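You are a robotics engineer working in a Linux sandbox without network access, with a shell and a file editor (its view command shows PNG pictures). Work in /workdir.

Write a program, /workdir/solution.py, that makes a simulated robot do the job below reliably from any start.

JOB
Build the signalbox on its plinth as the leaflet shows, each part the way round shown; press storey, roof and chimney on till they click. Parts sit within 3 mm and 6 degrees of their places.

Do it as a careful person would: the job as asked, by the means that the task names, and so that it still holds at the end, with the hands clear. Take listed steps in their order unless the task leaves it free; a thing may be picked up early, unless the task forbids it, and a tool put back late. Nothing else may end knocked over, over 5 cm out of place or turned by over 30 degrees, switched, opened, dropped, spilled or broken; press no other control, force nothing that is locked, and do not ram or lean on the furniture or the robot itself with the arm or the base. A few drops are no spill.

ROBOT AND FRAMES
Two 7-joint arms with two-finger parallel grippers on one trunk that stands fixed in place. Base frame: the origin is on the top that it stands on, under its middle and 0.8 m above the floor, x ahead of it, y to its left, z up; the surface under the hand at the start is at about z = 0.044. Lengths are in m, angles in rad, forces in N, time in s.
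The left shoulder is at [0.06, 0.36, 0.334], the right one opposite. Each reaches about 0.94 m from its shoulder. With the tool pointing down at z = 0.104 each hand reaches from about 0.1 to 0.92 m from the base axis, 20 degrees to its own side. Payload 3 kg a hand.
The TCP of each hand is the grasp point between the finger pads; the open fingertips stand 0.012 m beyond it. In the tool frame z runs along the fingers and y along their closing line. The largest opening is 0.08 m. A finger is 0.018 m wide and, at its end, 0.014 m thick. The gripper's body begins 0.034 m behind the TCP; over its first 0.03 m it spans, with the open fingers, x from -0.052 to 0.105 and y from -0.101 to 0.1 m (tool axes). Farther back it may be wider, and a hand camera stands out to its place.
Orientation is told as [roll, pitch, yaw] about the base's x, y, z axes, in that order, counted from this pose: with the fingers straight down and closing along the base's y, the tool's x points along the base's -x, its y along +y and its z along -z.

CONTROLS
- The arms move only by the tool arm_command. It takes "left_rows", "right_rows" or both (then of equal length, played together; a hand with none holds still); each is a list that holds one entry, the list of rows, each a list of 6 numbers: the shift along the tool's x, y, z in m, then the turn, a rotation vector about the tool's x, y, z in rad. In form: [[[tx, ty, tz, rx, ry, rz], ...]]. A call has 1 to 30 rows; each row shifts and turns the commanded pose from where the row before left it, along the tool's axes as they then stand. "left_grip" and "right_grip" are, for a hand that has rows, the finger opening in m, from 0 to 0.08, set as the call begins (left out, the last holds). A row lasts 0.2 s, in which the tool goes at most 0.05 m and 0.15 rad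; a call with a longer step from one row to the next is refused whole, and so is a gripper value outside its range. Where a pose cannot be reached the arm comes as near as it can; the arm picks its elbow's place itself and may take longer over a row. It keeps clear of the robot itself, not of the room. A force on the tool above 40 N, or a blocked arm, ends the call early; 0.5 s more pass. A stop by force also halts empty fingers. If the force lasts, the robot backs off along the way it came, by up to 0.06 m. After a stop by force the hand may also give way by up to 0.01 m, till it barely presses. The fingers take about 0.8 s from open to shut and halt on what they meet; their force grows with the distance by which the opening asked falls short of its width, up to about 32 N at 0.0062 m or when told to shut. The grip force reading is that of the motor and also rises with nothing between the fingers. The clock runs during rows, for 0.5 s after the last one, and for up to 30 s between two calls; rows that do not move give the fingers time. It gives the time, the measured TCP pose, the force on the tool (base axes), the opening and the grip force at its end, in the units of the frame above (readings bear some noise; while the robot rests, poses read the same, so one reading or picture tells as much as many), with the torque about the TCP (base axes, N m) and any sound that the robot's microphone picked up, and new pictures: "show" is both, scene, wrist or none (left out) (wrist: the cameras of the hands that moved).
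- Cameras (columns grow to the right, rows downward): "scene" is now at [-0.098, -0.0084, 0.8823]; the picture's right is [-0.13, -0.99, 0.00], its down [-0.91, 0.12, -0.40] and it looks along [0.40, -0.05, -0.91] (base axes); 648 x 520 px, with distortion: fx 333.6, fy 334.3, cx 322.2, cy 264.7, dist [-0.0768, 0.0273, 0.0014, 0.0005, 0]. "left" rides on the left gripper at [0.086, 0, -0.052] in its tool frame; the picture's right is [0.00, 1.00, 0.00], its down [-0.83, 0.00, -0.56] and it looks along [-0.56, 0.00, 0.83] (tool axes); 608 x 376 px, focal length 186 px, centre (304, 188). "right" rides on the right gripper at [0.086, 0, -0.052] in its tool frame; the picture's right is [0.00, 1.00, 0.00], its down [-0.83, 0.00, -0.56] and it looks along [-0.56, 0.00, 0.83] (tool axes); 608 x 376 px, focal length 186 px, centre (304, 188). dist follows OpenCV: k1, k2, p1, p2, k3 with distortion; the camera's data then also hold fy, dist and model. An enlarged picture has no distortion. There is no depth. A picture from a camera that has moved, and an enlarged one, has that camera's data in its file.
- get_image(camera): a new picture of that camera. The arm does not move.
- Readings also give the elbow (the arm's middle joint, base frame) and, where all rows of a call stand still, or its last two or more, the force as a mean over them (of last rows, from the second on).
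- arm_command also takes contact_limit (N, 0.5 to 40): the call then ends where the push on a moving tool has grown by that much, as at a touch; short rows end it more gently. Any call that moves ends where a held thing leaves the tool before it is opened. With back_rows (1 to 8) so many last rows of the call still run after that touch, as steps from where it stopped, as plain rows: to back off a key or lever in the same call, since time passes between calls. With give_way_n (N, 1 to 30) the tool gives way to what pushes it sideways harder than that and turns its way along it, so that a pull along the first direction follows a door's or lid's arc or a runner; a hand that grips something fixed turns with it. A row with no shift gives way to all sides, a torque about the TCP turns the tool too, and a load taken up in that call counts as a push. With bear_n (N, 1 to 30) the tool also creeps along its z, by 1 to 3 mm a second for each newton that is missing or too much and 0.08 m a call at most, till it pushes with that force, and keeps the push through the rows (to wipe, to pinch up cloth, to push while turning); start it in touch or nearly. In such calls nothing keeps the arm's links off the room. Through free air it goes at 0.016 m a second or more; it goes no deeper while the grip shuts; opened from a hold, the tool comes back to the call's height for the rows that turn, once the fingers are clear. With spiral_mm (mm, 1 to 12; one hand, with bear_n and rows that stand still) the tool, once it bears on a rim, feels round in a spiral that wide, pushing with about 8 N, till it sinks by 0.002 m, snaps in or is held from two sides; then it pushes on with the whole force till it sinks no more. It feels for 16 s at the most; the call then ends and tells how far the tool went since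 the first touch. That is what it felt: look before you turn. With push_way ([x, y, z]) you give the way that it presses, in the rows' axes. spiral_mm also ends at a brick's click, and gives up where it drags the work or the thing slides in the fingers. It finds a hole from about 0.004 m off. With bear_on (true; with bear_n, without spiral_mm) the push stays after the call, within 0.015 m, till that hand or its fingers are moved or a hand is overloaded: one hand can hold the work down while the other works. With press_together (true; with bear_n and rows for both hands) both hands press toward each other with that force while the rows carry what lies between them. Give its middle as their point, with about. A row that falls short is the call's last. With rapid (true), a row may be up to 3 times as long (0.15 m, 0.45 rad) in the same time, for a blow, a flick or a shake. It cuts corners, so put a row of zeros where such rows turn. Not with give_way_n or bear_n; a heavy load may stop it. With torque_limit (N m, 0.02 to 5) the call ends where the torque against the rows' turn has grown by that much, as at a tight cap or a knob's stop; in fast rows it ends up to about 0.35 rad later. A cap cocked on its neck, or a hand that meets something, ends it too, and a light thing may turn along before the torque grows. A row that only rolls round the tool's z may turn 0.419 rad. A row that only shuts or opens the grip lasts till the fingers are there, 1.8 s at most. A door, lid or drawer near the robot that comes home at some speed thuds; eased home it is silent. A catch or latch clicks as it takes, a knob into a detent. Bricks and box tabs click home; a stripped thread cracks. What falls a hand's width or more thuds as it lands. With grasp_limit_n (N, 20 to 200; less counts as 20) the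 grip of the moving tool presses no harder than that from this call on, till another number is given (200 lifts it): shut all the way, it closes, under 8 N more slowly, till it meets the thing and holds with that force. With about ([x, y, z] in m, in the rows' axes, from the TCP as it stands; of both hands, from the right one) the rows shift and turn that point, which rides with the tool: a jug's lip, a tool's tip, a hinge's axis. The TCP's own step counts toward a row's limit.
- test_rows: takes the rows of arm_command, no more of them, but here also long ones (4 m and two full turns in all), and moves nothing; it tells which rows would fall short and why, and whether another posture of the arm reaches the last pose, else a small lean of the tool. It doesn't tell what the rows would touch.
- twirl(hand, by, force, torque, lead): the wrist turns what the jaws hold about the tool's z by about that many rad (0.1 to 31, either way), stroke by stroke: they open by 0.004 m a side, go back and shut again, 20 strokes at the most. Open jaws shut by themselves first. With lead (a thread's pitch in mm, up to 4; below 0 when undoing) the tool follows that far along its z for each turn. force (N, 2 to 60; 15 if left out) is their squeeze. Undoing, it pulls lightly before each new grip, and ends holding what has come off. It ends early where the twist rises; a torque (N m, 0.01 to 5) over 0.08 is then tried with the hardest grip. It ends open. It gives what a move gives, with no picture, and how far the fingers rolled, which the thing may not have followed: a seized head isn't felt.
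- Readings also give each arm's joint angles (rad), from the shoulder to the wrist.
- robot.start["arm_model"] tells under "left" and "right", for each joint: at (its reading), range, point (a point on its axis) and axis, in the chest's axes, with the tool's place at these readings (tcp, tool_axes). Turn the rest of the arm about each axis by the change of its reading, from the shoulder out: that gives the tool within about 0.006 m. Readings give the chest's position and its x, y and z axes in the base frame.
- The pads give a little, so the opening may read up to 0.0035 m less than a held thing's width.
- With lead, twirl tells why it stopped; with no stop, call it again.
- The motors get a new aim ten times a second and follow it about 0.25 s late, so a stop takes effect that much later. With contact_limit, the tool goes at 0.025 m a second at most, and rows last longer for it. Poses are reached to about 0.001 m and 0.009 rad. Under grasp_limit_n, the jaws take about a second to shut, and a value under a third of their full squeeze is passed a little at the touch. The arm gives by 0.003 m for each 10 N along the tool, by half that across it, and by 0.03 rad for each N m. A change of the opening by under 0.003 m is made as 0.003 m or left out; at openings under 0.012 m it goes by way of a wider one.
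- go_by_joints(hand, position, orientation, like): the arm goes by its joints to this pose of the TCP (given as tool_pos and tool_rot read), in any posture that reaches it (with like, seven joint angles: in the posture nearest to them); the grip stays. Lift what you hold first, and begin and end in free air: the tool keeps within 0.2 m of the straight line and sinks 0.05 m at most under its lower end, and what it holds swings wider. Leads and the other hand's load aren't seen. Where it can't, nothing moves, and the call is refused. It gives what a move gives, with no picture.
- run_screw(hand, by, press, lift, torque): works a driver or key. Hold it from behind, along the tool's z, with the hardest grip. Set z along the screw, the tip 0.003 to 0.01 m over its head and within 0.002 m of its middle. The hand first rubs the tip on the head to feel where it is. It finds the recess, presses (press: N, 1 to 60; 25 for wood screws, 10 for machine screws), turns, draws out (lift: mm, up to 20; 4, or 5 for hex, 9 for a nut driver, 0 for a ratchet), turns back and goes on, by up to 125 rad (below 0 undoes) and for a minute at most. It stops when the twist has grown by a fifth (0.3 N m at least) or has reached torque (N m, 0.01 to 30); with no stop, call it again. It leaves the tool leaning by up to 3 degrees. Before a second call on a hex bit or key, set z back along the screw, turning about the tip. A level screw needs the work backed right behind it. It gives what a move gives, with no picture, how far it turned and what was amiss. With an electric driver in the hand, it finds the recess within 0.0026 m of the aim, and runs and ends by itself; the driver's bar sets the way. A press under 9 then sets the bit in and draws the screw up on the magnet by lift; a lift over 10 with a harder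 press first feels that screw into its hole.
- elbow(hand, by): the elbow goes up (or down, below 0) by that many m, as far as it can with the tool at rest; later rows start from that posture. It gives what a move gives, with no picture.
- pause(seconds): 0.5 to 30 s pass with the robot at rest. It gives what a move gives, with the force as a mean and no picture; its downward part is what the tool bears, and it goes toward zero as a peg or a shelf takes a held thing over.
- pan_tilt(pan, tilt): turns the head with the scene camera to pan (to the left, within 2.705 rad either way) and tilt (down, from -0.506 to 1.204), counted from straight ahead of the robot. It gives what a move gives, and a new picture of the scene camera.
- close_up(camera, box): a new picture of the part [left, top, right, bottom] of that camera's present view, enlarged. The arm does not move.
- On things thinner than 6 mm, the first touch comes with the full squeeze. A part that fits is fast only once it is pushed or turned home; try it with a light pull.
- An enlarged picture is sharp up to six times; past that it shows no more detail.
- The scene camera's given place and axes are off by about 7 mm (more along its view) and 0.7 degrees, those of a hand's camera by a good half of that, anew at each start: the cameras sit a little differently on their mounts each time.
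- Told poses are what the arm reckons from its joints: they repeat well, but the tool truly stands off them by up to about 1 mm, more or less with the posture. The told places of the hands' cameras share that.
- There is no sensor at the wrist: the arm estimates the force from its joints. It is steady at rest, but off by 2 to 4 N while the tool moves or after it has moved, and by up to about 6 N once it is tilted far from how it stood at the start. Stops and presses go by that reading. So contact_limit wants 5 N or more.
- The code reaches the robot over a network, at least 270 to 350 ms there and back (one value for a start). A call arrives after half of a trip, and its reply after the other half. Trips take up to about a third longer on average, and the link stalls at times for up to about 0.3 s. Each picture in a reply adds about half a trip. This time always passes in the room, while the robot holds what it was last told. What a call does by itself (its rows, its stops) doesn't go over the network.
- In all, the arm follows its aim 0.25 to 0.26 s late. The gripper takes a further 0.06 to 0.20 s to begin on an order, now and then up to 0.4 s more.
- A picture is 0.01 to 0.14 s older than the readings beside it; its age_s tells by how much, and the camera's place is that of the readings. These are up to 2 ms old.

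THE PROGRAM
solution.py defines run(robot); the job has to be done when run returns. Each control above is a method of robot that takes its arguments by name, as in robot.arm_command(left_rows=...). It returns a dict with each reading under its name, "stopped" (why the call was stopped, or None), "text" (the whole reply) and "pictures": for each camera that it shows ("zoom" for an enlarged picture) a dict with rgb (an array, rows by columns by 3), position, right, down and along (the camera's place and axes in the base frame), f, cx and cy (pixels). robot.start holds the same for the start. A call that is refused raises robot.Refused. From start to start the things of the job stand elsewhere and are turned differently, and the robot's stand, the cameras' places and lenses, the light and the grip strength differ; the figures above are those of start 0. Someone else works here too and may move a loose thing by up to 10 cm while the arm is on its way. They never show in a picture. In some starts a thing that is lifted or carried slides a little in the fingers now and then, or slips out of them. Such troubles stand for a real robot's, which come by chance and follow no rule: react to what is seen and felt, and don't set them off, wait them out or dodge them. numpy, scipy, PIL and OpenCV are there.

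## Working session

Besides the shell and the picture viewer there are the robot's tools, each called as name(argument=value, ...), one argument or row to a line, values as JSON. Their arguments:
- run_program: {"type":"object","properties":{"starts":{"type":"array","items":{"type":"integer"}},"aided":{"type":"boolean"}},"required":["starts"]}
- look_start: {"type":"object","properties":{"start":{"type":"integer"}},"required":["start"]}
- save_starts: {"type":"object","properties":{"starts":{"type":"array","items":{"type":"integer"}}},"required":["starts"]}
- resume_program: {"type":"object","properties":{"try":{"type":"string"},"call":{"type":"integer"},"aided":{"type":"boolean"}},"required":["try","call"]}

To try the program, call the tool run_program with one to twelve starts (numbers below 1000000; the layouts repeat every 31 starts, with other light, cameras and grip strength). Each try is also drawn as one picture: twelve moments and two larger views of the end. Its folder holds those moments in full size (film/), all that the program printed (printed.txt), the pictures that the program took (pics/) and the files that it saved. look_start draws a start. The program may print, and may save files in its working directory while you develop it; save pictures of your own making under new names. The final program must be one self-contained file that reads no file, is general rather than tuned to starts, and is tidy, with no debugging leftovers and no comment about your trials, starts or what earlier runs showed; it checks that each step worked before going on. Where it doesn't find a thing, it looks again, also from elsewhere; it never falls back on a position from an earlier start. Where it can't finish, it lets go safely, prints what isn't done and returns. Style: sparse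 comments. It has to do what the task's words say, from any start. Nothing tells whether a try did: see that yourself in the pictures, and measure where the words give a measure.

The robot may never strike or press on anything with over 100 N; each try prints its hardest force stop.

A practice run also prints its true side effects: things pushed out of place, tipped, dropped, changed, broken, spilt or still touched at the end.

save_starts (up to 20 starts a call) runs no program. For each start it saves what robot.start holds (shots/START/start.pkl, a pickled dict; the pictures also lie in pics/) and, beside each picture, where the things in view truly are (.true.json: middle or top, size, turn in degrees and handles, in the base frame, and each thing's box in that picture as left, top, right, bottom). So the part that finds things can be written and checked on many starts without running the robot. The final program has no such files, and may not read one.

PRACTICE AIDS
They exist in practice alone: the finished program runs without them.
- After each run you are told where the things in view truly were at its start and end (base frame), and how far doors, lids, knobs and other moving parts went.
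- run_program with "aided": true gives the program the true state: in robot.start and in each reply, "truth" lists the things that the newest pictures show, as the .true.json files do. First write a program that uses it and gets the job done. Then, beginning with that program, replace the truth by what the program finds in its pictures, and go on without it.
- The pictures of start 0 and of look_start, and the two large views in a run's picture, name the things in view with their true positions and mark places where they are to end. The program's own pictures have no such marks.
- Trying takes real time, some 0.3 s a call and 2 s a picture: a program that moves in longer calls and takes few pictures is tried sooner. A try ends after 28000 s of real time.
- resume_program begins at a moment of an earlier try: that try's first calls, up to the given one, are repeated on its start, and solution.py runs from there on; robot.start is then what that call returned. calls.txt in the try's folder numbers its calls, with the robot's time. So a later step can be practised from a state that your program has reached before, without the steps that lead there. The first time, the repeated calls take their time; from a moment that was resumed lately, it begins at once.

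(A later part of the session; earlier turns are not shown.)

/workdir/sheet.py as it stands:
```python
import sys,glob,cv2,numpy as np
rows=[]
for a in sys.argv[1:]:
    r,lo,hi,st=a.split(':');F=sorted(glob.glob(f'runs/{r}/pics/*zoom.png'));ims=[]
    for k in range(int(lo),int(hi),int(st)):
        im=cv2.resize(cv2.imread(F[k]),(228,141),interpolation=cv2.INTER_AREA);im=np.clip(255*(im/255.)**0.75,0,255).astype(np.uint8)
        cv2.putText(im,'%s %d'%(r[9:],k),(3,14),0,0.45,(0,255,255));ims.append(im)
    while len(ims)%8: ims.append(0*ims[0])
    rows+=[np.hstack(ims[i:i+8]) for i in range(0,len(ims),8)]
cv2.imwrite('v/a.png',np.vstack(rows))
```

View /workdir/v/a.png

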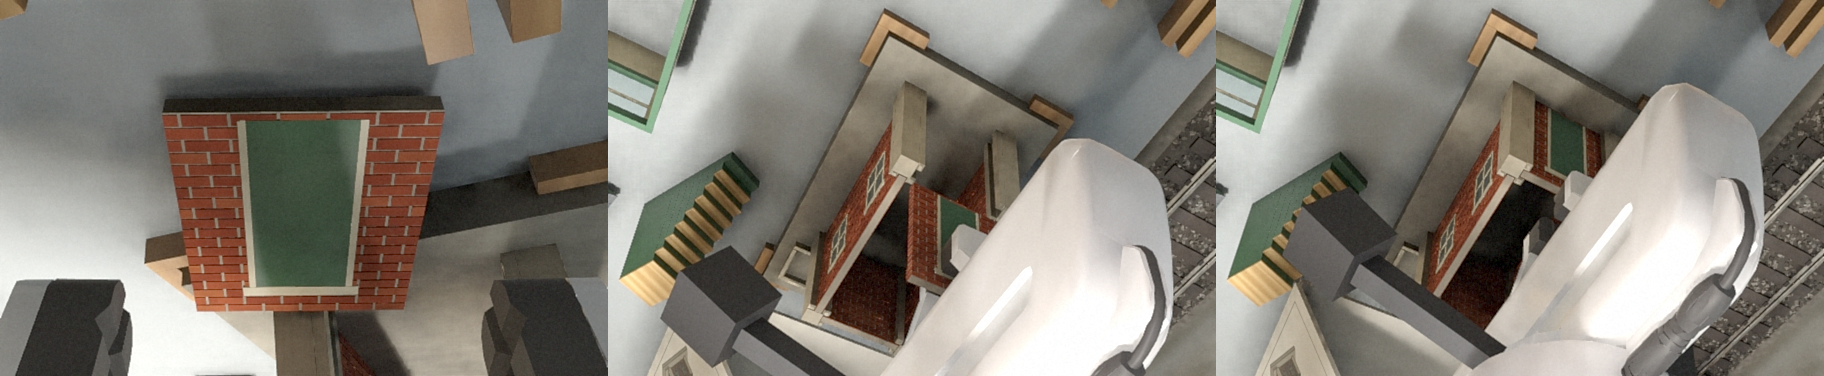

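run_program(
  starts=[409,410,411,412,413,414],
)

```text
start 409: the program ran to its end; ended at 1270 s after 638 calls; force stops 0; side effects: none; picture: runs/044_start409/film.png
truly, at the start (base frame, m): long blind wall middle [0.497, 0.31, 0.044], turned -90.0 degrees; short blind wall middle [0.407, 0.31, 0.044], turned -90.0 degrees; door wall middle [0.362, 0.31, 0.044], turned -90.0 degrees; window wall middle [0.452, 0.31, 0.044], turned -90.0 degrees; plank floor middle [0.279, 0.35, 0.023], turned -23.0 degrees; lever frame middle [0.169, -0.12, 0.02], turned -174.0 degrees; black model heater middle [0.257, -0.26, 0.036], turned -90.0 degrees; green staircase middle [0.222, -0.384, 0.046], turned -168.0 degrees; glazed storey middle [0.176, 0.232, 0.037], turned -163.0 degrees; slate roof middle [0.263, 0.02, 0.031], turned -113.0 degrees; brick chimney middle [0.305, -0.267, 0.022], turned 66.0 degrees; tied bundle of pipes middle [0.577, -0.066, 0.072], turned -90.0 degrees; pipe with the small wire loop middle [0.613, -0.055, 0.071], turned -90.0 degrees; yellow wagon middle [0.594, -0.072, 0.04], turned -90.0 degrees; model yard hut middle [0.691, -0.036, 0.075], turned -90.0 degrees; leaflet middle [0.44, -0.207, 0.147], turned -90.0 degrees
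truly, at the end (base frame, m): long blind wall middle [0.456, 0.13, 0.054], turned -90.0 degrees; short blind wall middle [0.43, 0.079, 0.054], turned 180.0 degrees; door wall middle [0.43, 0.183, 0.054], turned 180.0 degrees; window wall middle [0.404, 0.13, 0.054], turned -90.0 degrees; plank floor middle [0.43, 0.13, 0.088], turned -90.0 degrees; lever frame middle [0.422, 0.124, 0.108], turned -90.0 degrees; green staircase middle [0.425, 0.057, 0.056], turned -90.0 degrees; glazed storey middle [0.43, 0.13, 0.116], turned -90.0 degrees; slate roof middle [0.43, 0.13, 0.157], turned -90.0 degrees; brick chimney middle [0.43, 0.16, 0.185], turned 0.0 degrees
truly, parts that move: yellow wagon fourth wheelset turns from 0 (shut) to 360 (open) degrees: -0 at the start, -0 to -0 on the way, -0 at the end; bucket link turns from 0 (shut) to 80 (open) degrees: 0 at the start, 0 to 0 on the way, 0 at the end; bucket rocker turns from 0 (shut) to 80 (open) degrees: -0 at the start, -0 to -0 on the way, -0 at the end; servo push rod turns from 0 (shut) to 80 (open) degrees: 0 at the start, 0 to 0 on the way, 0 at the end; digger stick turns from 0 (shut) to 28 (open) degrees: -0 at the start, -0 to -0 on the way, -0 at the end; yellow wagon third wheelset turns from 0 (shut) to 360 (open) degrees: -0 at the start, -0 to -0 on the way, -0 at the end; lifting hook turns from 0 (shut) to 70 (open) degrees: -0 at the start, -0 to -0 on the way, -0 at the end; digger coupler turns from 0 (shut) to 22 (open) degrees: -0 at the start, -0 to -0 on the way, -0 at the end
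The signalbox is built.

start 410: the program ran to its end; ended at 1228 s after 625 calls; force stops 0; side effects: none; picture: runs/044_start410/film.png
truly, at the start (base frame, m): long blind wall middle [0.497, 0.26, 0.044], turned -90.0 degrees; short blind wall middle [0.407, 0.26, 0.044], turned -90.0 degrees; door wall middle [0.362, 0.26, 0.044], turned -90.0 degrees; window wall middle [0.452, 0.26, 0.044], turned -90.0 degrees; plank floor middle [0.234, 0.328, 0.023], turned -117.0 degrees; lever frame middle [0.174, -0.213, 0.02], turned -56.0 degrees; black model heater middle [0.257, -0.31, 0.036], turned -90.0 degrees; green staircase middle [0.167, 0.159, 0.032], turned 149.0 degrees; glazed storey middle [0.316, 0.148, 0.042], turned 107.0 degrees; slate roof middle [0.189, -0.049, 0.028], turned 6.0 degrees; brick chimney middle [0.307, -0.26, 0.022], turned -168.0 degrees; tied bundle of pipes middle [0.577, -0.116, 0.072], turned -90.0 degrees; pipe with the small wire loop middle [0.613, -0.105, 0.071], turned -90.0 degrees; leaflet middle [0.44, -0.257, 0.147], turned -90.0 degrees; yellow wagon middle [0.594, -0.122, 0.04], turned -90.0 degrees; model yard hut middle [0.691, -0.086, 0.075], turned -90.0 degrees
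truly, at the end (base frame, m): long blind wall middle [0.456, 0.08, 0.054], turned -90.0 degrees; short blind wall middle [0.429, 0.028, 0.054], turned 180.0 degrees; door wall middle [0.43, 0.132, 0.054], turned -180.0 degrees; window wall middle [0.404, 0.08, 0.054], turned -90.0 degrees; plank floor middle [0.43, 0.08, 0.088], turned -91.0 degrees; lever frame middle [0.421, 0.074, 0.108], turned -91.0 degrees; black model heater middle [0.441, 0.116, 0.11], turned -94.0 degrees; green staircase middle [0.425, 0.007, 0.056], turned -90.0 degrees; glazed storey middle [0.43, 0.08, 0.116], turned -91.0 degrees; slate roof middle [0.43, 0.08, 0.157], turned -91.0 degrees; brick chimney middle [0.43, 0.11, 0.185], turned 0.0 degrees
truly, parts that move: digger stick turns from 0 (shut) to 28 (open) degrees: -0 at the start, -0 to -0 on the way, -0 at the end; yellow wagon fourth wheelset turns from 0 (shut) to 360 (open) degrees: -0 at the start, -0 to -0 on the way, -0 at the end; bucket link turns from 0 (shut) to 80 (open) degrees: 0 at the start, 0 to 0 on the way, 0 at the end; servo push rod turns from 0 (shut) to 80 (open) degrees: 0 at the start, 0 to 0 on the way, 0 at the end; bucket rocker turns from 0 (shut) to 80 (open) degrees: -0 at the start, -0 to -0 on the way, -0 at the end; yellow wagon third wheelset turns from 0 (shut) to 360 (open) degrees: -0 at the start, -0 to -0 on the way, -0 at the end; stick push rod turns from 0 (shut) to 80 (open) degrees: 0 at the start, 0 to 0 on the way, 0 at the end; stick servo horn turns from 0 (shut) to 80 (open) degrees: -0 at the start, -0 to -0 on the way, -0 at the end
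The signalbox is built.

start 411: the program ran to its end; ended at 1428 s after 752 calls; force stops 0; side effects: none; picture: runs/044_start411/film.png
truly, at the start (base frame, m): long blind wall middle [0.497, 0.21, 0.044], turned -90.0 degrees; short blind wall middle [0.407, 0.21, 0.044], turned -90.0 degrees; door wall middle [0.362, 0.21, 0.044], turned -90.0 degrees; window wall middle [0.452, 0.21, 0.044], turned -90.0 degrees; plank floor middle [0.261, 0.239, 0.023], turned 8.0 degrees; lever frame middle [0.216, -0.453, 0.034], turned 2.0 degrees; black model heater middle [0.257, -0.36, 0.036], turned -90.0 degrees; green staircase middle [0.144, -0.21, 0.011], turned 98.0 degrees; glazed storey middle [0.241, 0.022, 0.042], turned -19.0 degrees; slate roof middle [0.269, -0.098, 0.031], turned -90.0 degrees; brick chimney middle [0.295, -0.428, 0.022], turned -7.0 degrees; digger stick middle [0.629, -0.462, 0.229], turned to -0.0 degrees (shut 0.0, open 28.0); stick push rod middle [0.655, -0.467, 0.261], turned to 0.0 degrees (shut 0.0, open 80.0); bucket rocker middle [0.603, -0.455, 0.184], turned to -0.0 degrees (shut 0.0, open 80.0); servo horn middle [0.626, -0.475, 0.238], turned to -0.0 degrees (shut 0.0, open 80.0); bucket link middle [0.595, -0.453, 0.173], turned to 0.0 degrees (shut 0.0, open 80.0)
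truly, at the end (base frame, m): long blind wall middle [0.456, 0.029, 0.054], turned -90.0 degrees; short blind wall middle [0.43, -0.022, 0.054], turned 180.0 degrees; door wall middle [0.43, 0.082, 0.054], turned -180.0 degrees; window wall middle [0.404, 0.029, 0.054], turned -90.0 degrees; plank floor middle [0.43, 0.03, 0.088], turned -90.0 degrees; lever frame middle [0.421, 0.024, 0.108], turned -89.0 degrees; green staircase middle [0.425, -0.044, 0.056], turned -90.0 degrees; glazed storey middle [0.43, 0.03, 0.116], turned -90.0 degrees; slate roof middle [0.43, 0.03, 0.156], turned -90.0 degrees; brick chimney middle [0.43, 0.06, 0.185], turned -180.0 degrees
truly, parts that move: digger stick turns from 0 (shut) to 28 (open) degrees: -0 at the start, -0 to -0 on the way, -0 at the end; stick push rod turns from 0 (shut) to 80 (open) degrees: 0 at the start, 0 to 0 on the way, 0 at the end; bucket rocker turns from 0 (shut) to 80 (open) degrees: -0 at the start, -0 to -0 on the way, -0 at the end; servo horn turns from 0 (shut) to 80 (open) degrees: -0 at the start, -0 to -0 on the way, -0 at the end; bucket link turns from 0 (shut) to 80 (open) degrees: 0 at the start, 0 to 0 on the way, 0 at the end; stick servo horn turns from 0 (shut) to 80 (open) degrees: -0 at the start, -0 to -0 on the way, -0 at the end; yellow wagon fourth wheelset turns from 0 (shut) to 360 (open) degrees: -0 at the start, -0 to -0 on the way, -0 at the end; servo push rod turns from 0 (shut) to 80 (open) degrees: 0 at the start, 0 to 0 on the way, 0 at the end
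Trying again, since the stairs shifted in the fingers.
Trying again, since the stairs slipped out of the fingers.
The signalbox is built.

start 412: the program ran to its end; ended at 1347 s after 697 calls; force stops 0; side effects: none; picture: runs/044_start412/film.png
truly, at the start (base frame, m): long blind wall middle [0.497, 0.26, 0.044], turned -90.0 degrees; short blind wall middle [0.407, 0.26, 0.044], turned -90.0 degrees; door wall middle [0.362, 0.26, 0.044], turned -90.0 degrees; window wall middle [0.452, 0.26, 0.044], turned -90.0 degrees; plank floor middle [0.231, 0.315, 0.023], turned -140.0 degrees; lever frame middle [0.263, -0.05, 0.034], turned -154.0 degrees; black model heater middle [0.257, -0.31, 0.036], turned -90.0 degrees; green staircase middle [0.277, 0.143, 0.046], turned 122.0 degrees; glazed storey middle [0.174, -0.11, 0.028], turned -89.0 degrees; slate roof middle [0.164, 0.125, 0.025], turned -179.0 degrees; brick chimney middle [0.315, -0.432, 0.022], turned -169.0 degrees; leaflet middle [0.44, -0.257, 0.147], turned -90.0 degrees; digger stick middle [0.629, -0.412, 0.229], turned to -0.0 degrees (shut 0.0, open 28.0); servo push rod middle [0.612, -0.422, 0.214], turned to 0.0 degrees (shut 0.0, open 80.0); servo horn middle [0.626, -0.425, 0.238], turned to -0.0 degrees (shut 0.0, open 80.0); tied bundle of pipes middle [0.577, -0.116, 0.072], turned -90.0 degrees
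truly, at the end (base frame, m): long blind wall middle [0.456, 0.079, 0.054], turned -90.0 degrees; short blind wall middle [0.43, 0.028, 0.054], turned 180.0 degrees; door wall middle [0.43, 0.132, 0.054], turned -180.0 degrees; window wall middle [0.404, 0.08, 0.054], turned -90.0 degrees; plank floor middle [0.43, 0.08, 0.088], turned -90.0 degrees; lever frame middle [0.421, 0.074, 0.108], turned -90.0 degrees; black model heater middle [0.441, 0.116, 0.11], turned -82.0 degrees; green staircase middle [0.425, 0.006, 0.056], turned -90.0 degrees; glazed storey middle [0.43, 0.08, 0.116], turned -90.0 degrees; slate roof middle [0.43, 0.08, 0.156], turned -90.0 degrees; brick chimney middle [0.43, 0.11, 0.185], turned 180.0 degrees
truly, parts that move: digger stick turns from 0 (shut) to 28 (open) degrees: -0 at the start, -0 to -0 on the way, -0 at the end; servo push rod turns from 0 (shut) to 80 (open) degrees: 0 at the start, 0 to 0 on the way, 0 at the end; servo horn turns from 0 (shut) to 80 (open) degrees: -0 at the start, -0 to -0 on the way, -0 at the end; digger boom turns from 0 (shut) to 24 (open) degrees: -0 at the start, -0 to -0 on the way, -0 at the end; yellow wagon fourth wheelset turns from 0 (shut) to 360 (open) degrees: -0 at the start, -0 to -0 on the way, -0 at the end; yellow wagon third wheelset turns from 0 (shut) to 360 (open) degrees: -0 at the start, -0 to -0 on the way, -0 at the end; red wagon fourth wheelset turns from 0 (shut) to 360 (open) degrees: 0 at the start, 0 to 0 on the way, 0 at the end
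Trying again, since the lever frame shifted in the fingers.
Trying again, since the lever frame shifted in the fingers.
Trying again, since the lever frame shifted in the fingers.
The signalbox is built.

start 413: the program ran to its end; ended at 1292 s after 623 calls; force stops 0; side effects: none; picture: runs/044_start413/film.png
truly, at the start (base frame, m): long blind wall middle [0.447, 0.31, 0.044], turned -90.0 degrees; short blind wall middle [0.357, 0.31, 0.044], turned -90.0 degrees; door wall middle [0.312, 0.31, 0.044], turned -90.0 degrees; window wall middle [0.402, 0.31, 0.044], turned -90.0 degrees; plank floor middle [0.246, 0.365, 0.023], turned -113.0 degrees; lever frame middle [0.249, -0.106, 0.034], turned -47.0 degrees; black model heater middle [0.207, -0.26, 0.036], turned -90.0 degrees; green staircase middle [0.1, 0.058, 0.032], turned -38.0 degrees; glazed storey middle [0.239, 0.163, 0.042], turned 122.0 degrees; slate roof middle [0.219, 0.002, 0.031], turned -90.0 degrees; brick chimney middle [0.258, -0.29, 0.022], turned 89.0 degrees; tied bundle of pipes middle [0.527, -0.067, 0.072], turned -90.0 degrees; pipe with the small wire loop middle [0.563, -0.055, 0.071], turned -90.0 degrees; model yard hut middle [0.641, -0.036, 0.075], turned -90.0 degrees; yellow wagon middle [0.544, -0.072, 0.04], turned -90.0 degrees; model goods shed middle [0.705, -0.101, 0.085], turned -90.0 degrees
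truly, at the end (base frame, m): long blind wall middle [0.406, 0.13, 0.054], turned -90.0 degrees; short blind wall middle [0.38, 0.078, 0.054], turned 180.0 degrees; door wall middle [0.38, 0.182, 0.054], turned 0.0 degrees; window wall middle [0.354, 0.13, 0.054], turned -90.0 degrees; plank floor middle [0.38, 0.131, 0.088], turned -90.0 degrees; lever frame middle [0.371, 0.125, 0.108], turned -90.0 degrees; black model heater middle [0.392, 0.167, 0.11], turned -102.0 degrees; green staircase middle [0.375, 0.057, 0.056], turned -90.0 degrees; glazed storey middle [0.38, 0.131, 0.116], turned -90.0 degrees; slate roof middle [0.38, 0.131, 0.157], turned -90.0 degrees; brick chimney middle [0.38, 0.161, 0.185], turned 0.0 degrees
truly, parts that move: yellow wagon fourth wheelset turns from 0 (shut) to 360 (open) degrees: -0 at the start, -0 to -0 on the way, -0 at the end; stick push rod turns from 0 (shut) to 80 (open) degrees: 0 at the start, 0 to 0 on the way, 0 at the end; digger stick turns from 0 (shut) to 28 (open) degrees: -0 at the start, -0 to -0 on the way, -0 at the end; bucket link turns from 0 (shut) to 80 (open) degrees: 0 at the start, 0 to 0 on the way, 0 at the end; servo push rod turns from 0 (shut) to 80 (open) degrees: 0 at the start, 0 to 0 on the way, 0 at the end; bucket rocker turns from 0 (shut) to 80 (open) degrees: -0 at the start, -0 to -0 on the way, -0 at the end; stick servo horn turns from 0 (shut) to 80 (open) degrees: -0 at the start, -0 to -0 on the way, -0 at the end; yellow wagon coupling loop turns from 0 (shut) to 50 (open) degrees: -0 at the start, -0 to -0 on the way, -0 at the end
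The signalbox is built.

start 414: the program ran to its end; ended at 1147 s after 575 calls; force stops 0; side effects: none; picture: runs/044_start414/film.png
truly, at the start (base frame, m): long blind wall middle [0.497, 0.26, 0.044], turned -90.0 degrees; short blind wall middle [0.407, 0.26, 0.044], turned -90.0 degrees; door wall middle [0.362, 0.26, 0.044], turned -90.0 degrees; window wall middle [0.452, 0.26, 0.044], turned -90.0 degrees; plank floor middle [0.252, 0.334, 0.022], turned 68.0 degrees; lever frame middle [0.306, -0.232, 0.034], turned 104.0 degrees; black model heater middle [0.257, -0.31, 0.036], turned -90.0 degrees; green staircase middle [0.162, -0.086, 0.032], turned -73.0 degrees; glazed storey middle [0.301, 0.11, 0.042], turned -114.0 degrees; slate roof middle [0.267, -0.093, 0.031], turned -106.0 degrees; brick chimney middle [0.291, -0.323, 0.022], turned -163.0 degrees; tied bundle of pipes middle [0.577, -0.117, 0.072], turned -90.0 degrees; pipe with the small wire loop middle [0.613, -0.105, 0.071], turned -90.0 degrees; yellow wagon middle [0.594, -0.122, 0.04], turned -90.0 degrees; digger stick middle [0.628, -0.412, 0.229], turned to -0.0 degrees (shut 0.0, open 28.0); model yard hut middle [0.691, -0.086, 0.075], turned -90.0 degrees
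truly, at the end (base frame, m): long blind wall middle [0.456, 0.079, 0.054], turned -90.0 degrees; short blind wall middle [0.429, 0.028, 0.054], turned -180.0 degrees; door wall middle [0.43, 0.132, 0.054], turned -180.0 degrees; window wall middle [0.404, 0.079, 0.054], turned -90.0 degrees; plank floor middle [0.43, 0.08, 0.088], turned -90.0 degrees; lever frame middle [0.421, 0.075, 0.108], turned 90.0 degrees; black model heater middle [0.441, 0.116, 0.11], turned -78.0 degrees; green staircase middle [0.425, 0.006, 0.056], turned -90.0 degrees; glazed storey middle [0.43, 0.08, 0.116], turned -90.0 degrees; slate roof middle [0.43, 0.08, 0.157], turned -90.0 degrees; brick chimney middle [0.43, 0.11, 0.185], turned 0.0 degrees
truly, parts that move: digger stick turns from 0 (shut) to 28 (open) degrees: -0 at the start, -0 to -0 on the way, -0 at the end; stick push rod turns from 0 (shut) to 80 (open) degrees: 0 at the start, 0 to 0 on the way, 0 at the end; bucket rocker turns from 0 (shut) to 80 (open) degrees: -0 at the start, -0 to -0 on the way, -0 at the end; stick servo horn turns from 0 (shut) to 80 (open) degrees: -0 at the start, -0 to -0 on the way, -0 at the end; yellow wagon fourth wheelset turns from 0 (shut) to 360 (open) degrees: -0 at the start, -0 to -0 on the way, -0 at the end; bucket link turns from 0 (shut) to 80 (open) degrees: 0 at the start, 0 to 0 on the way, 0 at the end; servo push rod turns from 0 (shut) to 80 (open) degrees: 0 at the start, 0 to 0 on the way, 0 at the end; yellow wagon third wheelset turns from 0 (shut) to 360 (open) degrees: -0 at the start, -0 to -0 on the way, -0 at the end
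The signalbox is built.
```

```bash
cd /workdir; python3 sheet.py 044_start409:84:116:1 044_start411:84:116:1
```

```text
(no output)
```

View /workdir/v/a.png

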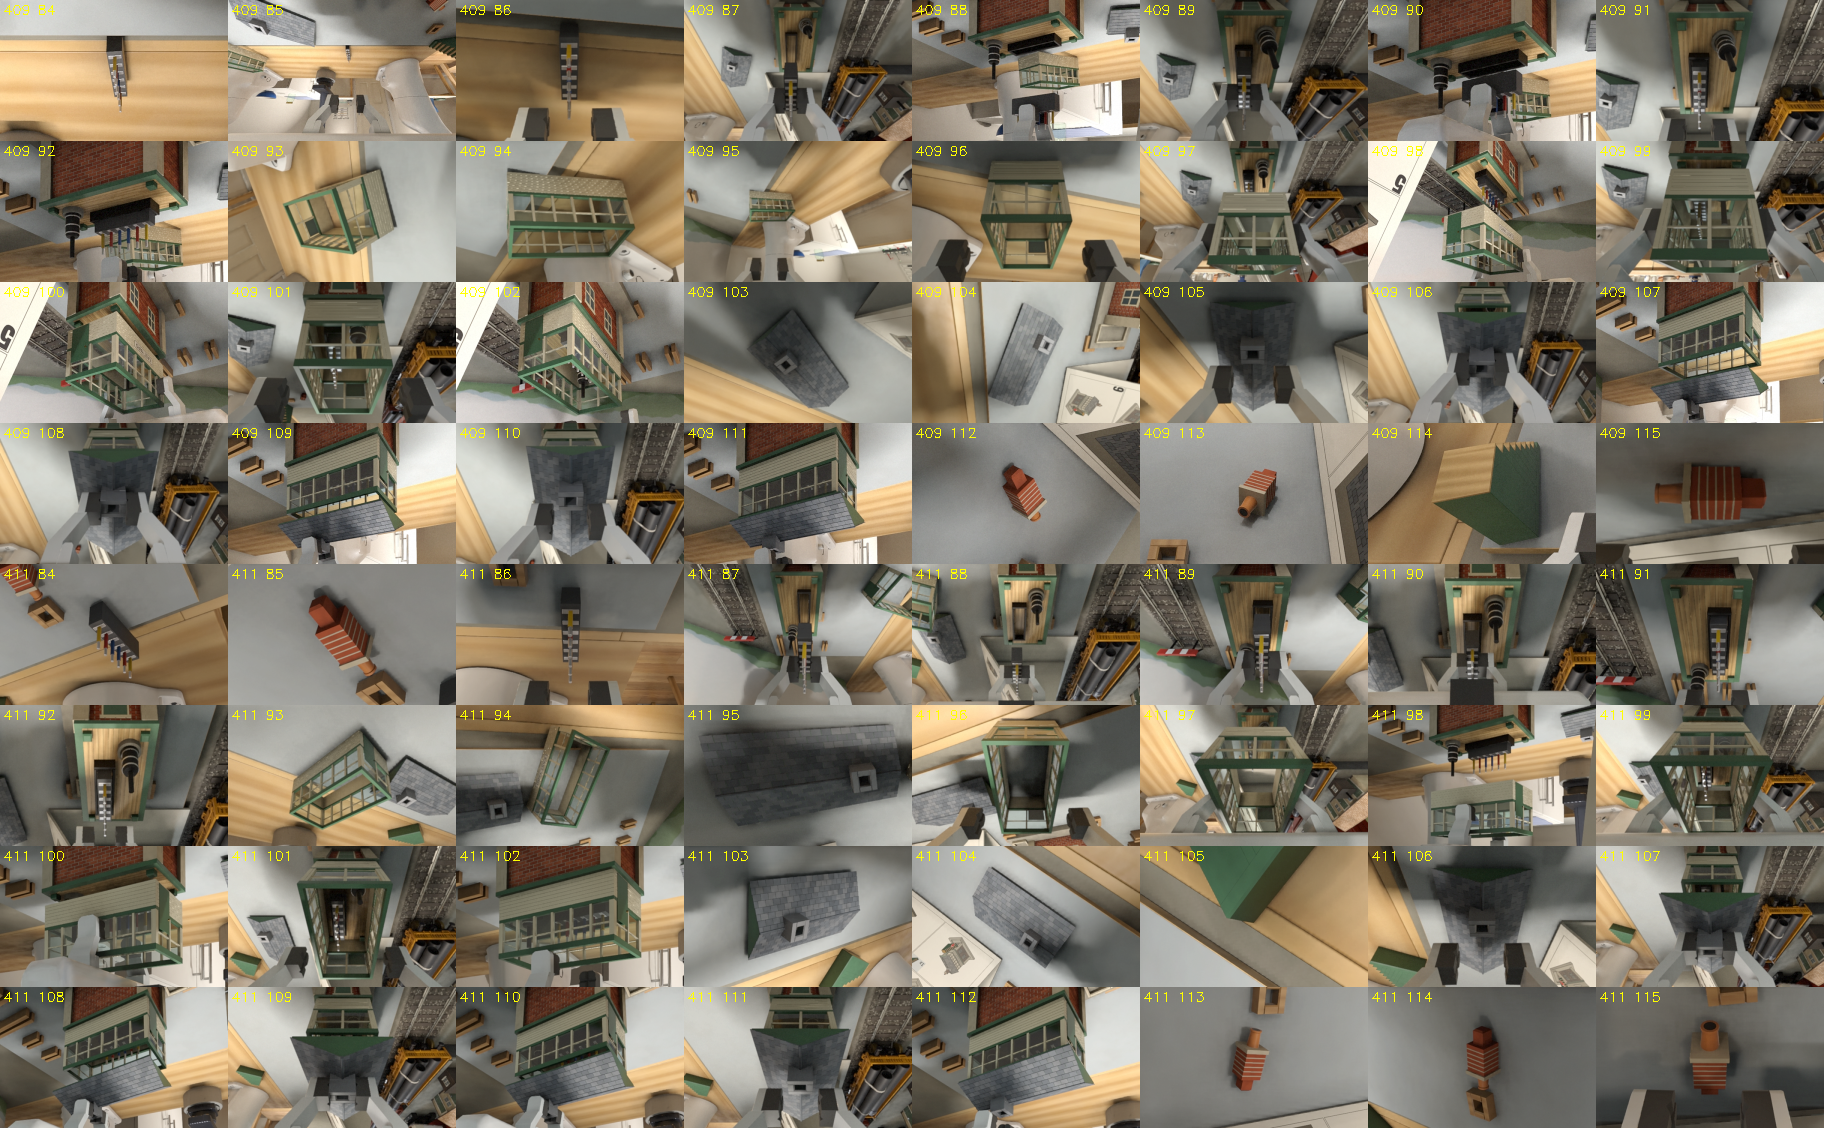

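run_program(
  starts=[415,416,417,418,419,420],
)

```text
start 415: the program ran to its end; ended at 1337 s after 639 calls; force stops 0; side effects: none; picture: runs/045_start415/film.png
truly, at the start (base frame, m): long blind wall middle [0.497, 0.26, 0.044], turned -90.0 degrees; short blind wall middle [0.407, 0.26, 0.044], turned -90.0 degrees; door wall middle [0.362, 0.26, 0.044], turned -90.0 degrees; window wall middle [0.452, 0.26, 0.044], turned -90.0 degrees; plank floor middle [0.232, 0.28, 0.023], turned -172.0 degrees; lever frame middle [0.166, -0.198, 0.02], turned -58.0 degrees; black model heater middle [0.257, -0.31, 0.036], turned -90.0 degrees; green staircase middle [0.339, 0.117, 0.046], turned -14.0 degrees; glazed storey middle [0.21, 0.127, 0.042], turned -49.0 degrees; slate roof middle [0.216, -0.054, 0.031], turned -30.0 degrees; brick chimney middle [0.241, -0.424, 0.022], turned 51.0 degrees; stick push rod middle [0.655, -0.417, 0.261], turned to 0.0 degrees (shut 0.0, open 80.0); digger stick middle [0.629, -0.412, 0.229], turned to -0.0 degrees (shut 0.0, open 28.0); servo horn middle [0.626, -0.425, 0.238], turned to -0.0 degrees (shut 0.0, open 80.0); stick servo horn middle [0.661, -0.42, 0.237], turned to -0.0 degrees (shut 0.0, open 80.0); servo push rod middle [0.612, -0.422, 0.214], turned to 0.0 degrees (shut 0.0, open 80.0)
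truly, at the end (base frame, m): long blind wall middle [0.456, 0.08, 0.054], turned -90.0 degrees; short blind wall middle [0.429, 0.028, 0.054], turned -180.0 degrees; door wall middle [0.43, 0.133, 0.054], turned -180.0 degrees; window wall middle [0.404, 0.08, 0.054], turned -90.0 degrees; plank floor middle [0.43, 0.081, 0.088], turned -90.0 degrees; lever frame middle [0.421, 0.075, 0.108], turned 90.0 degrees; black model heater middle [0.442, 0.117, 0.11], turned -91.0 degrees; green staircase middle [0.425, 0.007, 0.056], turned -90.0 degrees; glazed storey middle [0.43, 0.081, 0.116], turned -90.0 degrees; slate roof middle [0.43, 0.081, 0.156], turned -90.0 degrees; brick chimney middle [0.43, 0.111, 0.185], turned 0.0 degrees
truly, parts that move: stick push rod turns from 0 (shut) to 80 (open) degrees: 0 at the start, 0 to 0 on the way, 0 at the end; digger stick turns from 0 (shut) to 28 (open) degrees: -0 at the start, -0 to -0 on the way, -0 at the end; servo horn turns from 0 (shut) to 80 (open) degrees: -0 at the start, -0 to -0 on the way, -0 at the end; stick servo horn turns from 0 (shut) to 80 (open) degrees: -0 at the start, -0 to -0 on the way, -0 at the end; servo push rod turns from 0 (shut) to 80 (open) degrees: 0 at the start, 0 to 0 on the way, 0 at the end; yellow wagon fourth wheelset turns from 0 (shut) to 360 (open) degrees: -0 at the start, -0 to -0 on the way, -0 at the end; bucket link turns from 0 (shut) to 80 (open) degrees: 0 at the start, 0 to 0 on the way, 0 at the end; bucket rocker turns from 0 (shut) to 80 (open) degrees: -0 at the start, -0 to -0 on the way, -0 at the end
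Trying again, since the chimney slipped out of the fingers.
Trying again, since the stairs shifted in the fingers.
The signalbox is built.

start 416: the program ran to its end; ended at 1063 s after 566 calls; force stops 0; side effects: none; picture: runs/045_start416/film.png
truly, at the start (base frame, m): long blind wall middle [0.497, 0.26, 0.044], turned -90.0 degrees; short blind wall middle [0.407, 0.26, 0.044], turned -90.0 degrees; door wall middle [0.362, 0.26, 0.044], turned -90.0 degrees; window wall middle [0.452, 0.26, 0.044], turned -90.0 degrees; plank floor middle [0.321, 0.336, 0.021], turned -3.0 degrees; lever frame middle [0.209, -0.205, 0.034], turned 79.0 degrees; black model heater middle [0.257, -0.31, 0.036], turned -90.0 degrees; green staircase middle [0.162, -0.185, 0.032], turned 178.0 degrees; glazed storey middle [0.208, 0.12, 0.042], turned 12.0 degrees; slate roof middle [0.212, -0.032, 0.031], turned 36.0 degrees; brick chimney middle [0.314, -0.313, 0.022], turned -161.0 degrees; tied bundle of pipes middle [0.577, -0.117, 0.072], turned -90.0 degrees; pipe with the small wire loop middle [0.613, -0.105, 0.071], turned -90.0 degrees; leaflet middle [0.44, -0.257, 0.147], turned -90.0 degrees; yellow wagon middle [0.594, -0.122, 0.04], turned -90.0 degrees; model yard hut middle [0.691, -0.086, 0.075], turned -90.0 degrees
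truly, at the end (base frame, m): long blind wall middle [0.456, 0.08, 0.054], turned -90.0 degrees; short blind wall middle [0.43, 0.028, 0.054], turned -180.0 degrees; door wall middle [0.43, 0.133, 0.054], turned 180.0 degrees; window wall middle [0.404, 0.08, 0.054], turned -90.0 degrees; plank floor middle [0.429, 0.081, 0.088], turned -90.0 degrees; lever frame middle [0.421, 0.075, 0.108], turned 91.0 degrees; black model heater middle [0.44, 0.117, 0.11], turned -86.0 degrees; green staircase middle [0.425, 0.007, 0.056], turned -90.0 degrees; glazed storey middle [0.429, 0.081, 0.116], turned -90.0 degrees; slate roof middle [0.429, 0.081, 0.156], turned -90.0 degrees; brick chimney middle [0.429, 0.111, 0.185], turned -180.0 degrees
truly, parts that move: yellow wagon fourth wheelset turns from 0 (shut) to 360 (open) degrees: -0 at the start, -0 to -0 on the way, -0 at the end; bucket link turns from 0 (shut) to 80 (open) degrees: 0 at the start, 0 to 0 on the way, 0 at the end; servo push rod turns from 0 (shut) to 80 (open) degrees: 0 at the start, 0 to 0 on the way, 0 at the end; servo horn turns from 0 (shut) to 80 (open) degrees: -0 at the start, -0 to -0 on the way, -0 at the end; bucket rocker turns from 0 (shut) to 80 (open) degrees: -0 at the start, -0 to -0 on the way, -0 at the end; yellow wagon third wheelset turns from 0 (shut) to 360 (open) degrees: -0 at the start, -0 to -0 on the way, -0 at the end; stick push rod turns from 0 (shut) to 80 (open) degrees: 0 at the start, 0 to 0 on the way, 0 at the end; digger stick turns from 0 (shut) to 28 (open) degrees: -0 at the start, -0 to -0 on the way, -0 at the end
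The signalbox is built.

start 417: the program ran to its end; ended at 1278 s after 634 calls; force stops 0; side effects: none; picture: runs/045_start417/film.png
truly, at the start (base frame, m): long blind wall middle [0.497, 0.26, 0.044], turned -90.0 degrees; short blind wall middle [0.407, 0.26, 0.044], turned -90.0 degrees; door wall middle [0.362, 0.26, 0.044], turned -90.0 degrees; window wall middle [0.452, 0.26, 0.044], turned -90.0 degrees; plank floor middle [0.208, 0.281, 0.023], turned -88.0 degrees; lever frame middle [0.221, -0.368, 0.034], turned 137.0 degrees; black model heater middle [0.257, -0.31, 0.036], turned -90.0 degrees; green staircase middle [0.171, -0.154, 0.032], turned -15.0 degrees; glazed storey middle [0.258, 0.133, 0.042], turned 78.0 degrees; slate roof middle [0.239, -0.027, 0.031], turned -97.0 degrees; brick chimney middle [0.297, -0.448, 0.022], turned -130.0 degrees; tied bundle of pipes middle [0.577, -0.117, 0.072], turned -90.0 degrees; pipe with the small wire loop middle [0.613, -0.105, 0.071], turned -90.0 degrees; yellow wagon middle [0.594, -0.122, 0.04], turned -90.0 degrees; leaflet middle [0.44, -0.257, 0.147], turned -90.0 degrees; model yard hut middle [0.691, -0.086, 0.075], turned -90.0 degrees
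truly, at the end (base frame, m): long blind wall middle [0.456, 0.08, 0.054], turned -90.0 degrees; short blind wall middle [0.43, 0.028, 0.054], turned 180.0 degrees; door wall middle [0.43, 0.132, 0.054], turned 0.0 degrees; window wall middle [0.404, 0.08, 0.054], turned -90.0 degrees; plank floor middle [0.43, 0.079, 0.088], turned -90.0 degrees; lever frame middle [0.422, 0.073, 0.108], turned -90.0 degrees; black model heater middle [0.442, 0.115, 0.11], turned -94.0 degrees; green staircase middle [0.425, 0.006, 0.056], turned -90.0 degrees; glazed storey middle [0.43, 0.079, 0.116], turned -90.0 degrees; slate roof middle [0.43, 0.079, 0.156], turned -90.0 degrees; brick chimney middle [0.43, 0.109, 0.185], turned 180.0 degrees
truly, parts that move: yellow wagon fourth wheelset turns from 0 (shut) to 360 (open) degrees: -0 at the start, -0 to -0 on the way, -0 at the end; bucket link turns from 0 (shut) to 80 (open) degrees: 0 at the start, 0 to 0 on the way, 0 at the end; servo push rod turns from 0 (shut) to 80 (open) degrees: 0 at the start, 0 to 0 on the way, 0 at the end; servo horn turns from 0 (shut) to 80 (open) degrees: -0 at the start, -0 to -0 on the way, -0 at the end; bucket rocker turns from 0 (shut) to 80 (open) degrees: -0 at the start, -0 to -0 on the way, -0 at the end; yellow wagon third wheelset turns from 0 (shut) to 360 (open) degrees: -0 at the start, -0 to -0 on the way, -0 at the end; stick push rod turns from 0 (shut) to 80 (open) degrees: 0 at the start, 0 to 0 on the way, 0 at the end; lifting hook turns from 0 (shut) to 70 (open) degrees: -0 at the start, -0 to -0 on the way, -0 at the end
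Trying again, since the floor has slid in the fingers.
Trying again, since the floor does not sit right.
The signalbox is built.

start 418: the program ran to its end; ended at 1487 s after 694 calls; force stops 0; side effects: none; picture: runs/045_start418/film.png
truly, at the start (base frame, m): long blind wall middle [0.497, 0.26, 0.044], turned -90.0 degrees; short blind wall middle [0.407, 0.26, 0.044], turned -90.0 degrees; door wall middle [0.362, 0.26, 0.044], turned -90.0 degrees; window wall middle [0.452, 0.26, 0.044], turned -90.0 degrees; plank floor middle [0.256, 0.289, 0.023], turned 25.0 degrees; lever frame middle [0.171, -0.189, 0.006], turned -63.0 degrees; black model heater middle [0.279, -0.459, 0.036], turned 18.0 degrees; green staircase middle [0.184, -0.302, 0.032], turned -179.0 degrees; glazed storey middle [0.163, 0.106, 0.036], turned 24.0 degrees; slate roof middle [0.232, -0.058, 0.031], turned 124.0 degrees; brick chimney middle [0.258, -0.389, 0.022], turned 22.0 degrees; model goods shed middle [0.755, -0.15, 0.085], turned -90.0 degrees; model yard hut middle [0.691, -0.086, 0.075], turned -90.0 degrees; pipe with the small wire loop middle [0.613, -0.105, 0.071], turned -90.0 degrees; tied bundle of pipes middle [0.577, -0.116, 0.072], turned -90.0 degrees; digger stick middle [0.629, -0.412, 0.229], turned to -0.0 degrees (shut 0.0, open 28.0)
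truly, at the end (base frame, m): long blind wall middle [0.456, 0.08, 0.054], turned -90.0 degrees; short blind wall middle [0.429, 0.029, 0.054], turned -180.0 degrees; door wall middle [0.429, 0.132, 0.054], turned -179.0 degrees; window wall middle [0.404, 0.08, 0.054], turned -90.0 degrees; plank floor middle [0.43, 0.081, 0.088], turned -90.0 degrees; lever frame middle [0.422, 0.075, 0.108], turned 90.0 degrees; black model heater middle [0.441, 0.117, 0.11], turned 10.0 degrees; green staircase middle [0.425, 0.007, 0.056], turned -90.0 degrees; glazed storey middle [0.43, 0.081, 0.116], turned -90.0 degrees; slate roof middle [0.43, 0.081, 0.157], turned -90.0 degrees; brick chimney middle [0.43, 0.111, 0.185], turned 90.0 degrees
truly, parts that move: digger stick turns from 0 (shut) to 28 (open) degrees: -0 at the start, -0 to -0 on the way, -0 at the end; yellow wagon fourth wheelset turns from 0 (shut) to 360 (open) degrees: -0 at the start, -0 to -0 on the way, -0 at the end; bucket link turns from 0 (shut) to 80 (open) degrees: 0 at the start, 0 to 0 on the way, 0 at the end; servo push rod turns from 0 (shut) to 80 (open) degrees: 0 at the start, 0 to 0 on the way, 0 at the end; bucket rocker turns from 0 (shut) to 80 (open) degrees: -0 at the start, -0 to -0 on the way, -0 at the end; yellow wagon third wheelset turns from 0 (shut) to 360 (open) degrees: -0 at the start, -0 to -0 on the way, -0 at the end; lifting hook turns from 0 (shut) to 70 (open) degrees: -0 at the start, -0 to -0 on the way, -0 at the end; digger boom turns from 0 (shut) to 24 (open) degrees: -0 at the start, -0 to -0 on the way, -0 at the end
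Trying again, since the fingers did not close on the lever frame.
Trying again, since the storey is no longer where it was.
The signalbox is built.

start 419: the program ran to its end; ended at 1276 s after 635 calls; force stops 0; side effects: none; picture: runs/045_start419/film.png
truly, at the start (base frame, m): long blind wall middle [0.497, 0.26, 0.044], turned -90.0 degrees; short blind wall middle [0.407, 0.26, 0.044], turned -90.0 degrees; door wall middle [0.362, 0.26, 0.044], turned -90.0 degrees; window wall middle [0.452, 0.26, 0.044], turned -90.0 degrees; plank floor middle [0.366, 0.356, 0.013], turned 180.0 degrees; lever frame middle [0.211, -0.452, 0.034], turned 112.0 degrees; black model heater middle [0.257, -0.31, 0.036], turned -90.0 degrees; green staircase middle [0.216, -0.255, 0.046], turned -167.0 degrees; glazed storey middle [0.286, 0.273, 0.042], turned -8.0 degrees; slate roof middle [0.22, -0.119, 0.031], turned 91.0 degrees; brick chimney middle [0.304, -0.385, 0.022], turned -75.0 degrees; tied bundle of pipes middle [0.577, -0.116, 0.072], turned -90.0 degrees; pipe with the small wire loop middle [0.613, -0.105, 0.071], turned -90.0 degrees; yellow wagon middle [0.594, -0.122, 0.04], turned -90.0 degrees; leaflet middle [0.44, -0.257, 0.147], turned -90.0 degrees; model yard hut middle [0.691, -0.086, 0.075], turned -90.0 degrees
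truly, at the end (base frame, m): long blind wall middle [0.456, 0.08, 0.054], turned -90.0 degrees; short blind wall middle [0.43, 0.028, 0.054], turned 180.0 degrees; door wall middle [0.43, 0.132, 0.054], turned 180.0 degrees; window wall middle [0.404, 0.08, 0.054], turned -90.0 degrees; plank floor middle [0.43, 0.08, 0.088], turned -90.0 degrees; lever frame middle [0.421, 0.075, 0.108], turned -90.0 degrees; black model heater middle [0.442, 0.117, 0.11], turned -48.0 degrees; green staircase middle [0.425, 0.007, 0.056], turned -90.0 degrees; glazed storey middle [0.43, 0.081, 0.116], turned -90.0 degrees; slate roof middle [0.43, 0.081, 0.156], turned -90.0 degrees; brick chimney middle [0.43, 0.111, 0.185], turned -180.0 degrees
truly, parts that move: digger stick turns from 0 (shut) to 28 (open) degrees: -0 at the start, -0 to -0 on the way, -0 at the end; stick push rod turns from 0 (shut) to 80 (open) degrees: 0 at the start, 0 to 0 on the way, 0 at the end; yellow wagon fourth wheelset turns from 0 (shut) to 360 (open) degrees: -0 at the start, -0 to -0 on the way, -0 at the end; bucket link turns from 0 (shut) to 80 (open) degrees: 0 at the start, 0 to 0 on the way, 0 at the end; servo push rod turns from 0 (shut) to 80 (open) degrees: 0 at the start, 0 to 0 on the way, 0 at the end; bucket rocker turns from 0 (shut) to 80 (open) degrees: -0 at the start, -0 to -0 on the way, -0 at the end; yellow wagon third wheelset turns from 0 (shut) to 360 (open) degrees: -0 at the start, -0 to -0 on the way, -0 at the end; stick servo horn turns from 0 (shut) to 80 (open) degrees: -0 at the start, -0 to -0 on the way, -0 at the end
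The signalbox is built.

start 420: the program ran to its end; ended at 1272 s after 652 calls; force stops 0; side effects: none; picture: runs/045_start420/film.png
truly, at the start (base frame, m): long blind wall middle [0.447, 0.31, 0.044], turned -90.0 degrees; short blind wall middle [0.357, 0.31, 0.044], turned -90.0 degrees; door wall middle [0.312, 0.31, 0.044], turned -90.0 degrees; window wall middle [0.402, 0.31, 0.044], turned -90.0 degrees; plank floor middle [0.248, 0.36, 0.023], turned 79.0 degrees; lever frame middle [0.253, -0.116, 0.034], turned 128.0 degrees; black model heater middle [0.207, -0.26, 0.036], turned -90.0 degrees; green staircase middle [0.122, -0.011, 0.032], turned -163.0 degrees; glazed storey middle [0.26, 0.169, 0.042], turned -5.0 degrees; slate roof middle [0.115, -0.162, 0.021], turned 81.0 degrees; brick chimney middle [0.262, -0.386, 0.022], turned 54.0 degrees; stone plinth middle [0.379, 0.118, 0.049], turned -90.0 degrees; tied bundle of pipes middle [0.527, -0.066, 0.072], turned -90.0 degrees; stick push rod middle [0.605, -0.367, 0.261], turned to 0.0 degrees (shut 0.0, open 80.0); digger stick middle [0.579, -0.362, 0.229], turned to -0.0 degrees (shut 0.0, open 28.0); pipe with the small wire loop middle [0.563, -0.055, 0.071], turned -90.0 degrees
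truly, at the end (base frame, m): long blind wall middle [0.406, 0.13, 0.054], turned -90.0 degrees; short blind wall middle [0.38, 0.078, 0.054], turned 180.0 degrees; door wall middle [0.38, 0.182, 0.054], turned -180.0 degrees; window wall middle [0.354, 0.13, 0.054], turned -90.0 degrees; plank floor middle [0.38, 0.13, 0.088], turned -90.0 degrees; lever frame middle [0.371, 0.125, 0.108], turned 90.0 degrees; green staircase middle [0.375, 0.057, 0.056], turned -90.0 degrees; glazed storey middle [0.38, 0.13, 0.116], turned -90.0 degrees; slate roof middle [0.38, 0.13, 0.157], turned -90.0 degrees; brick chimney middle [0.38, 0.16, 0.185], turned 0.0 degrees
truly, parts that move: stick push rod turns from 0 (shut) to 80 (open) degrees: 0 at the start, 0 to 0 on the way, 0 at the end; digger stick turns from 0 (shut) to 28 (open) degrees: -0 at the start, -0 to -0 on the way, -0 at the end; yellow wagon fourth wheelset turns from 0 (shut) to 360 (open) degrees: -0 at the start, -0 to -0 on the way, -0 at the end; servo horn turns from 0 (shut) to 80 (open) degrees: -0 at the start, -0 to -0 on the way, -0 at the end; bucket link turns from 0 (shut) to 80 (open) degrees: 0 at the start, 0 to 0 on the way, 0 at the end; servo push rod turns from 0 (shut) to 80 (open) degrees: 0 at the start, 0 to 0 on the way, 0 at the end; bucket rocker turns from 0 (shut) to 80 (open) degrees: -0 at the start, -0 to -0 on the way, -0 at the end; stick servo horn turns from 0 (shut) to 80 (open) degrees: -0 at the start, -0 to -0 on the way, -0 at the end
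The signalbox is built.
```

```bash
cd /workdir; python3 sheet.py 045_start420:88:112:1 045_start417:62:86:1
```

```text
(no output)
```

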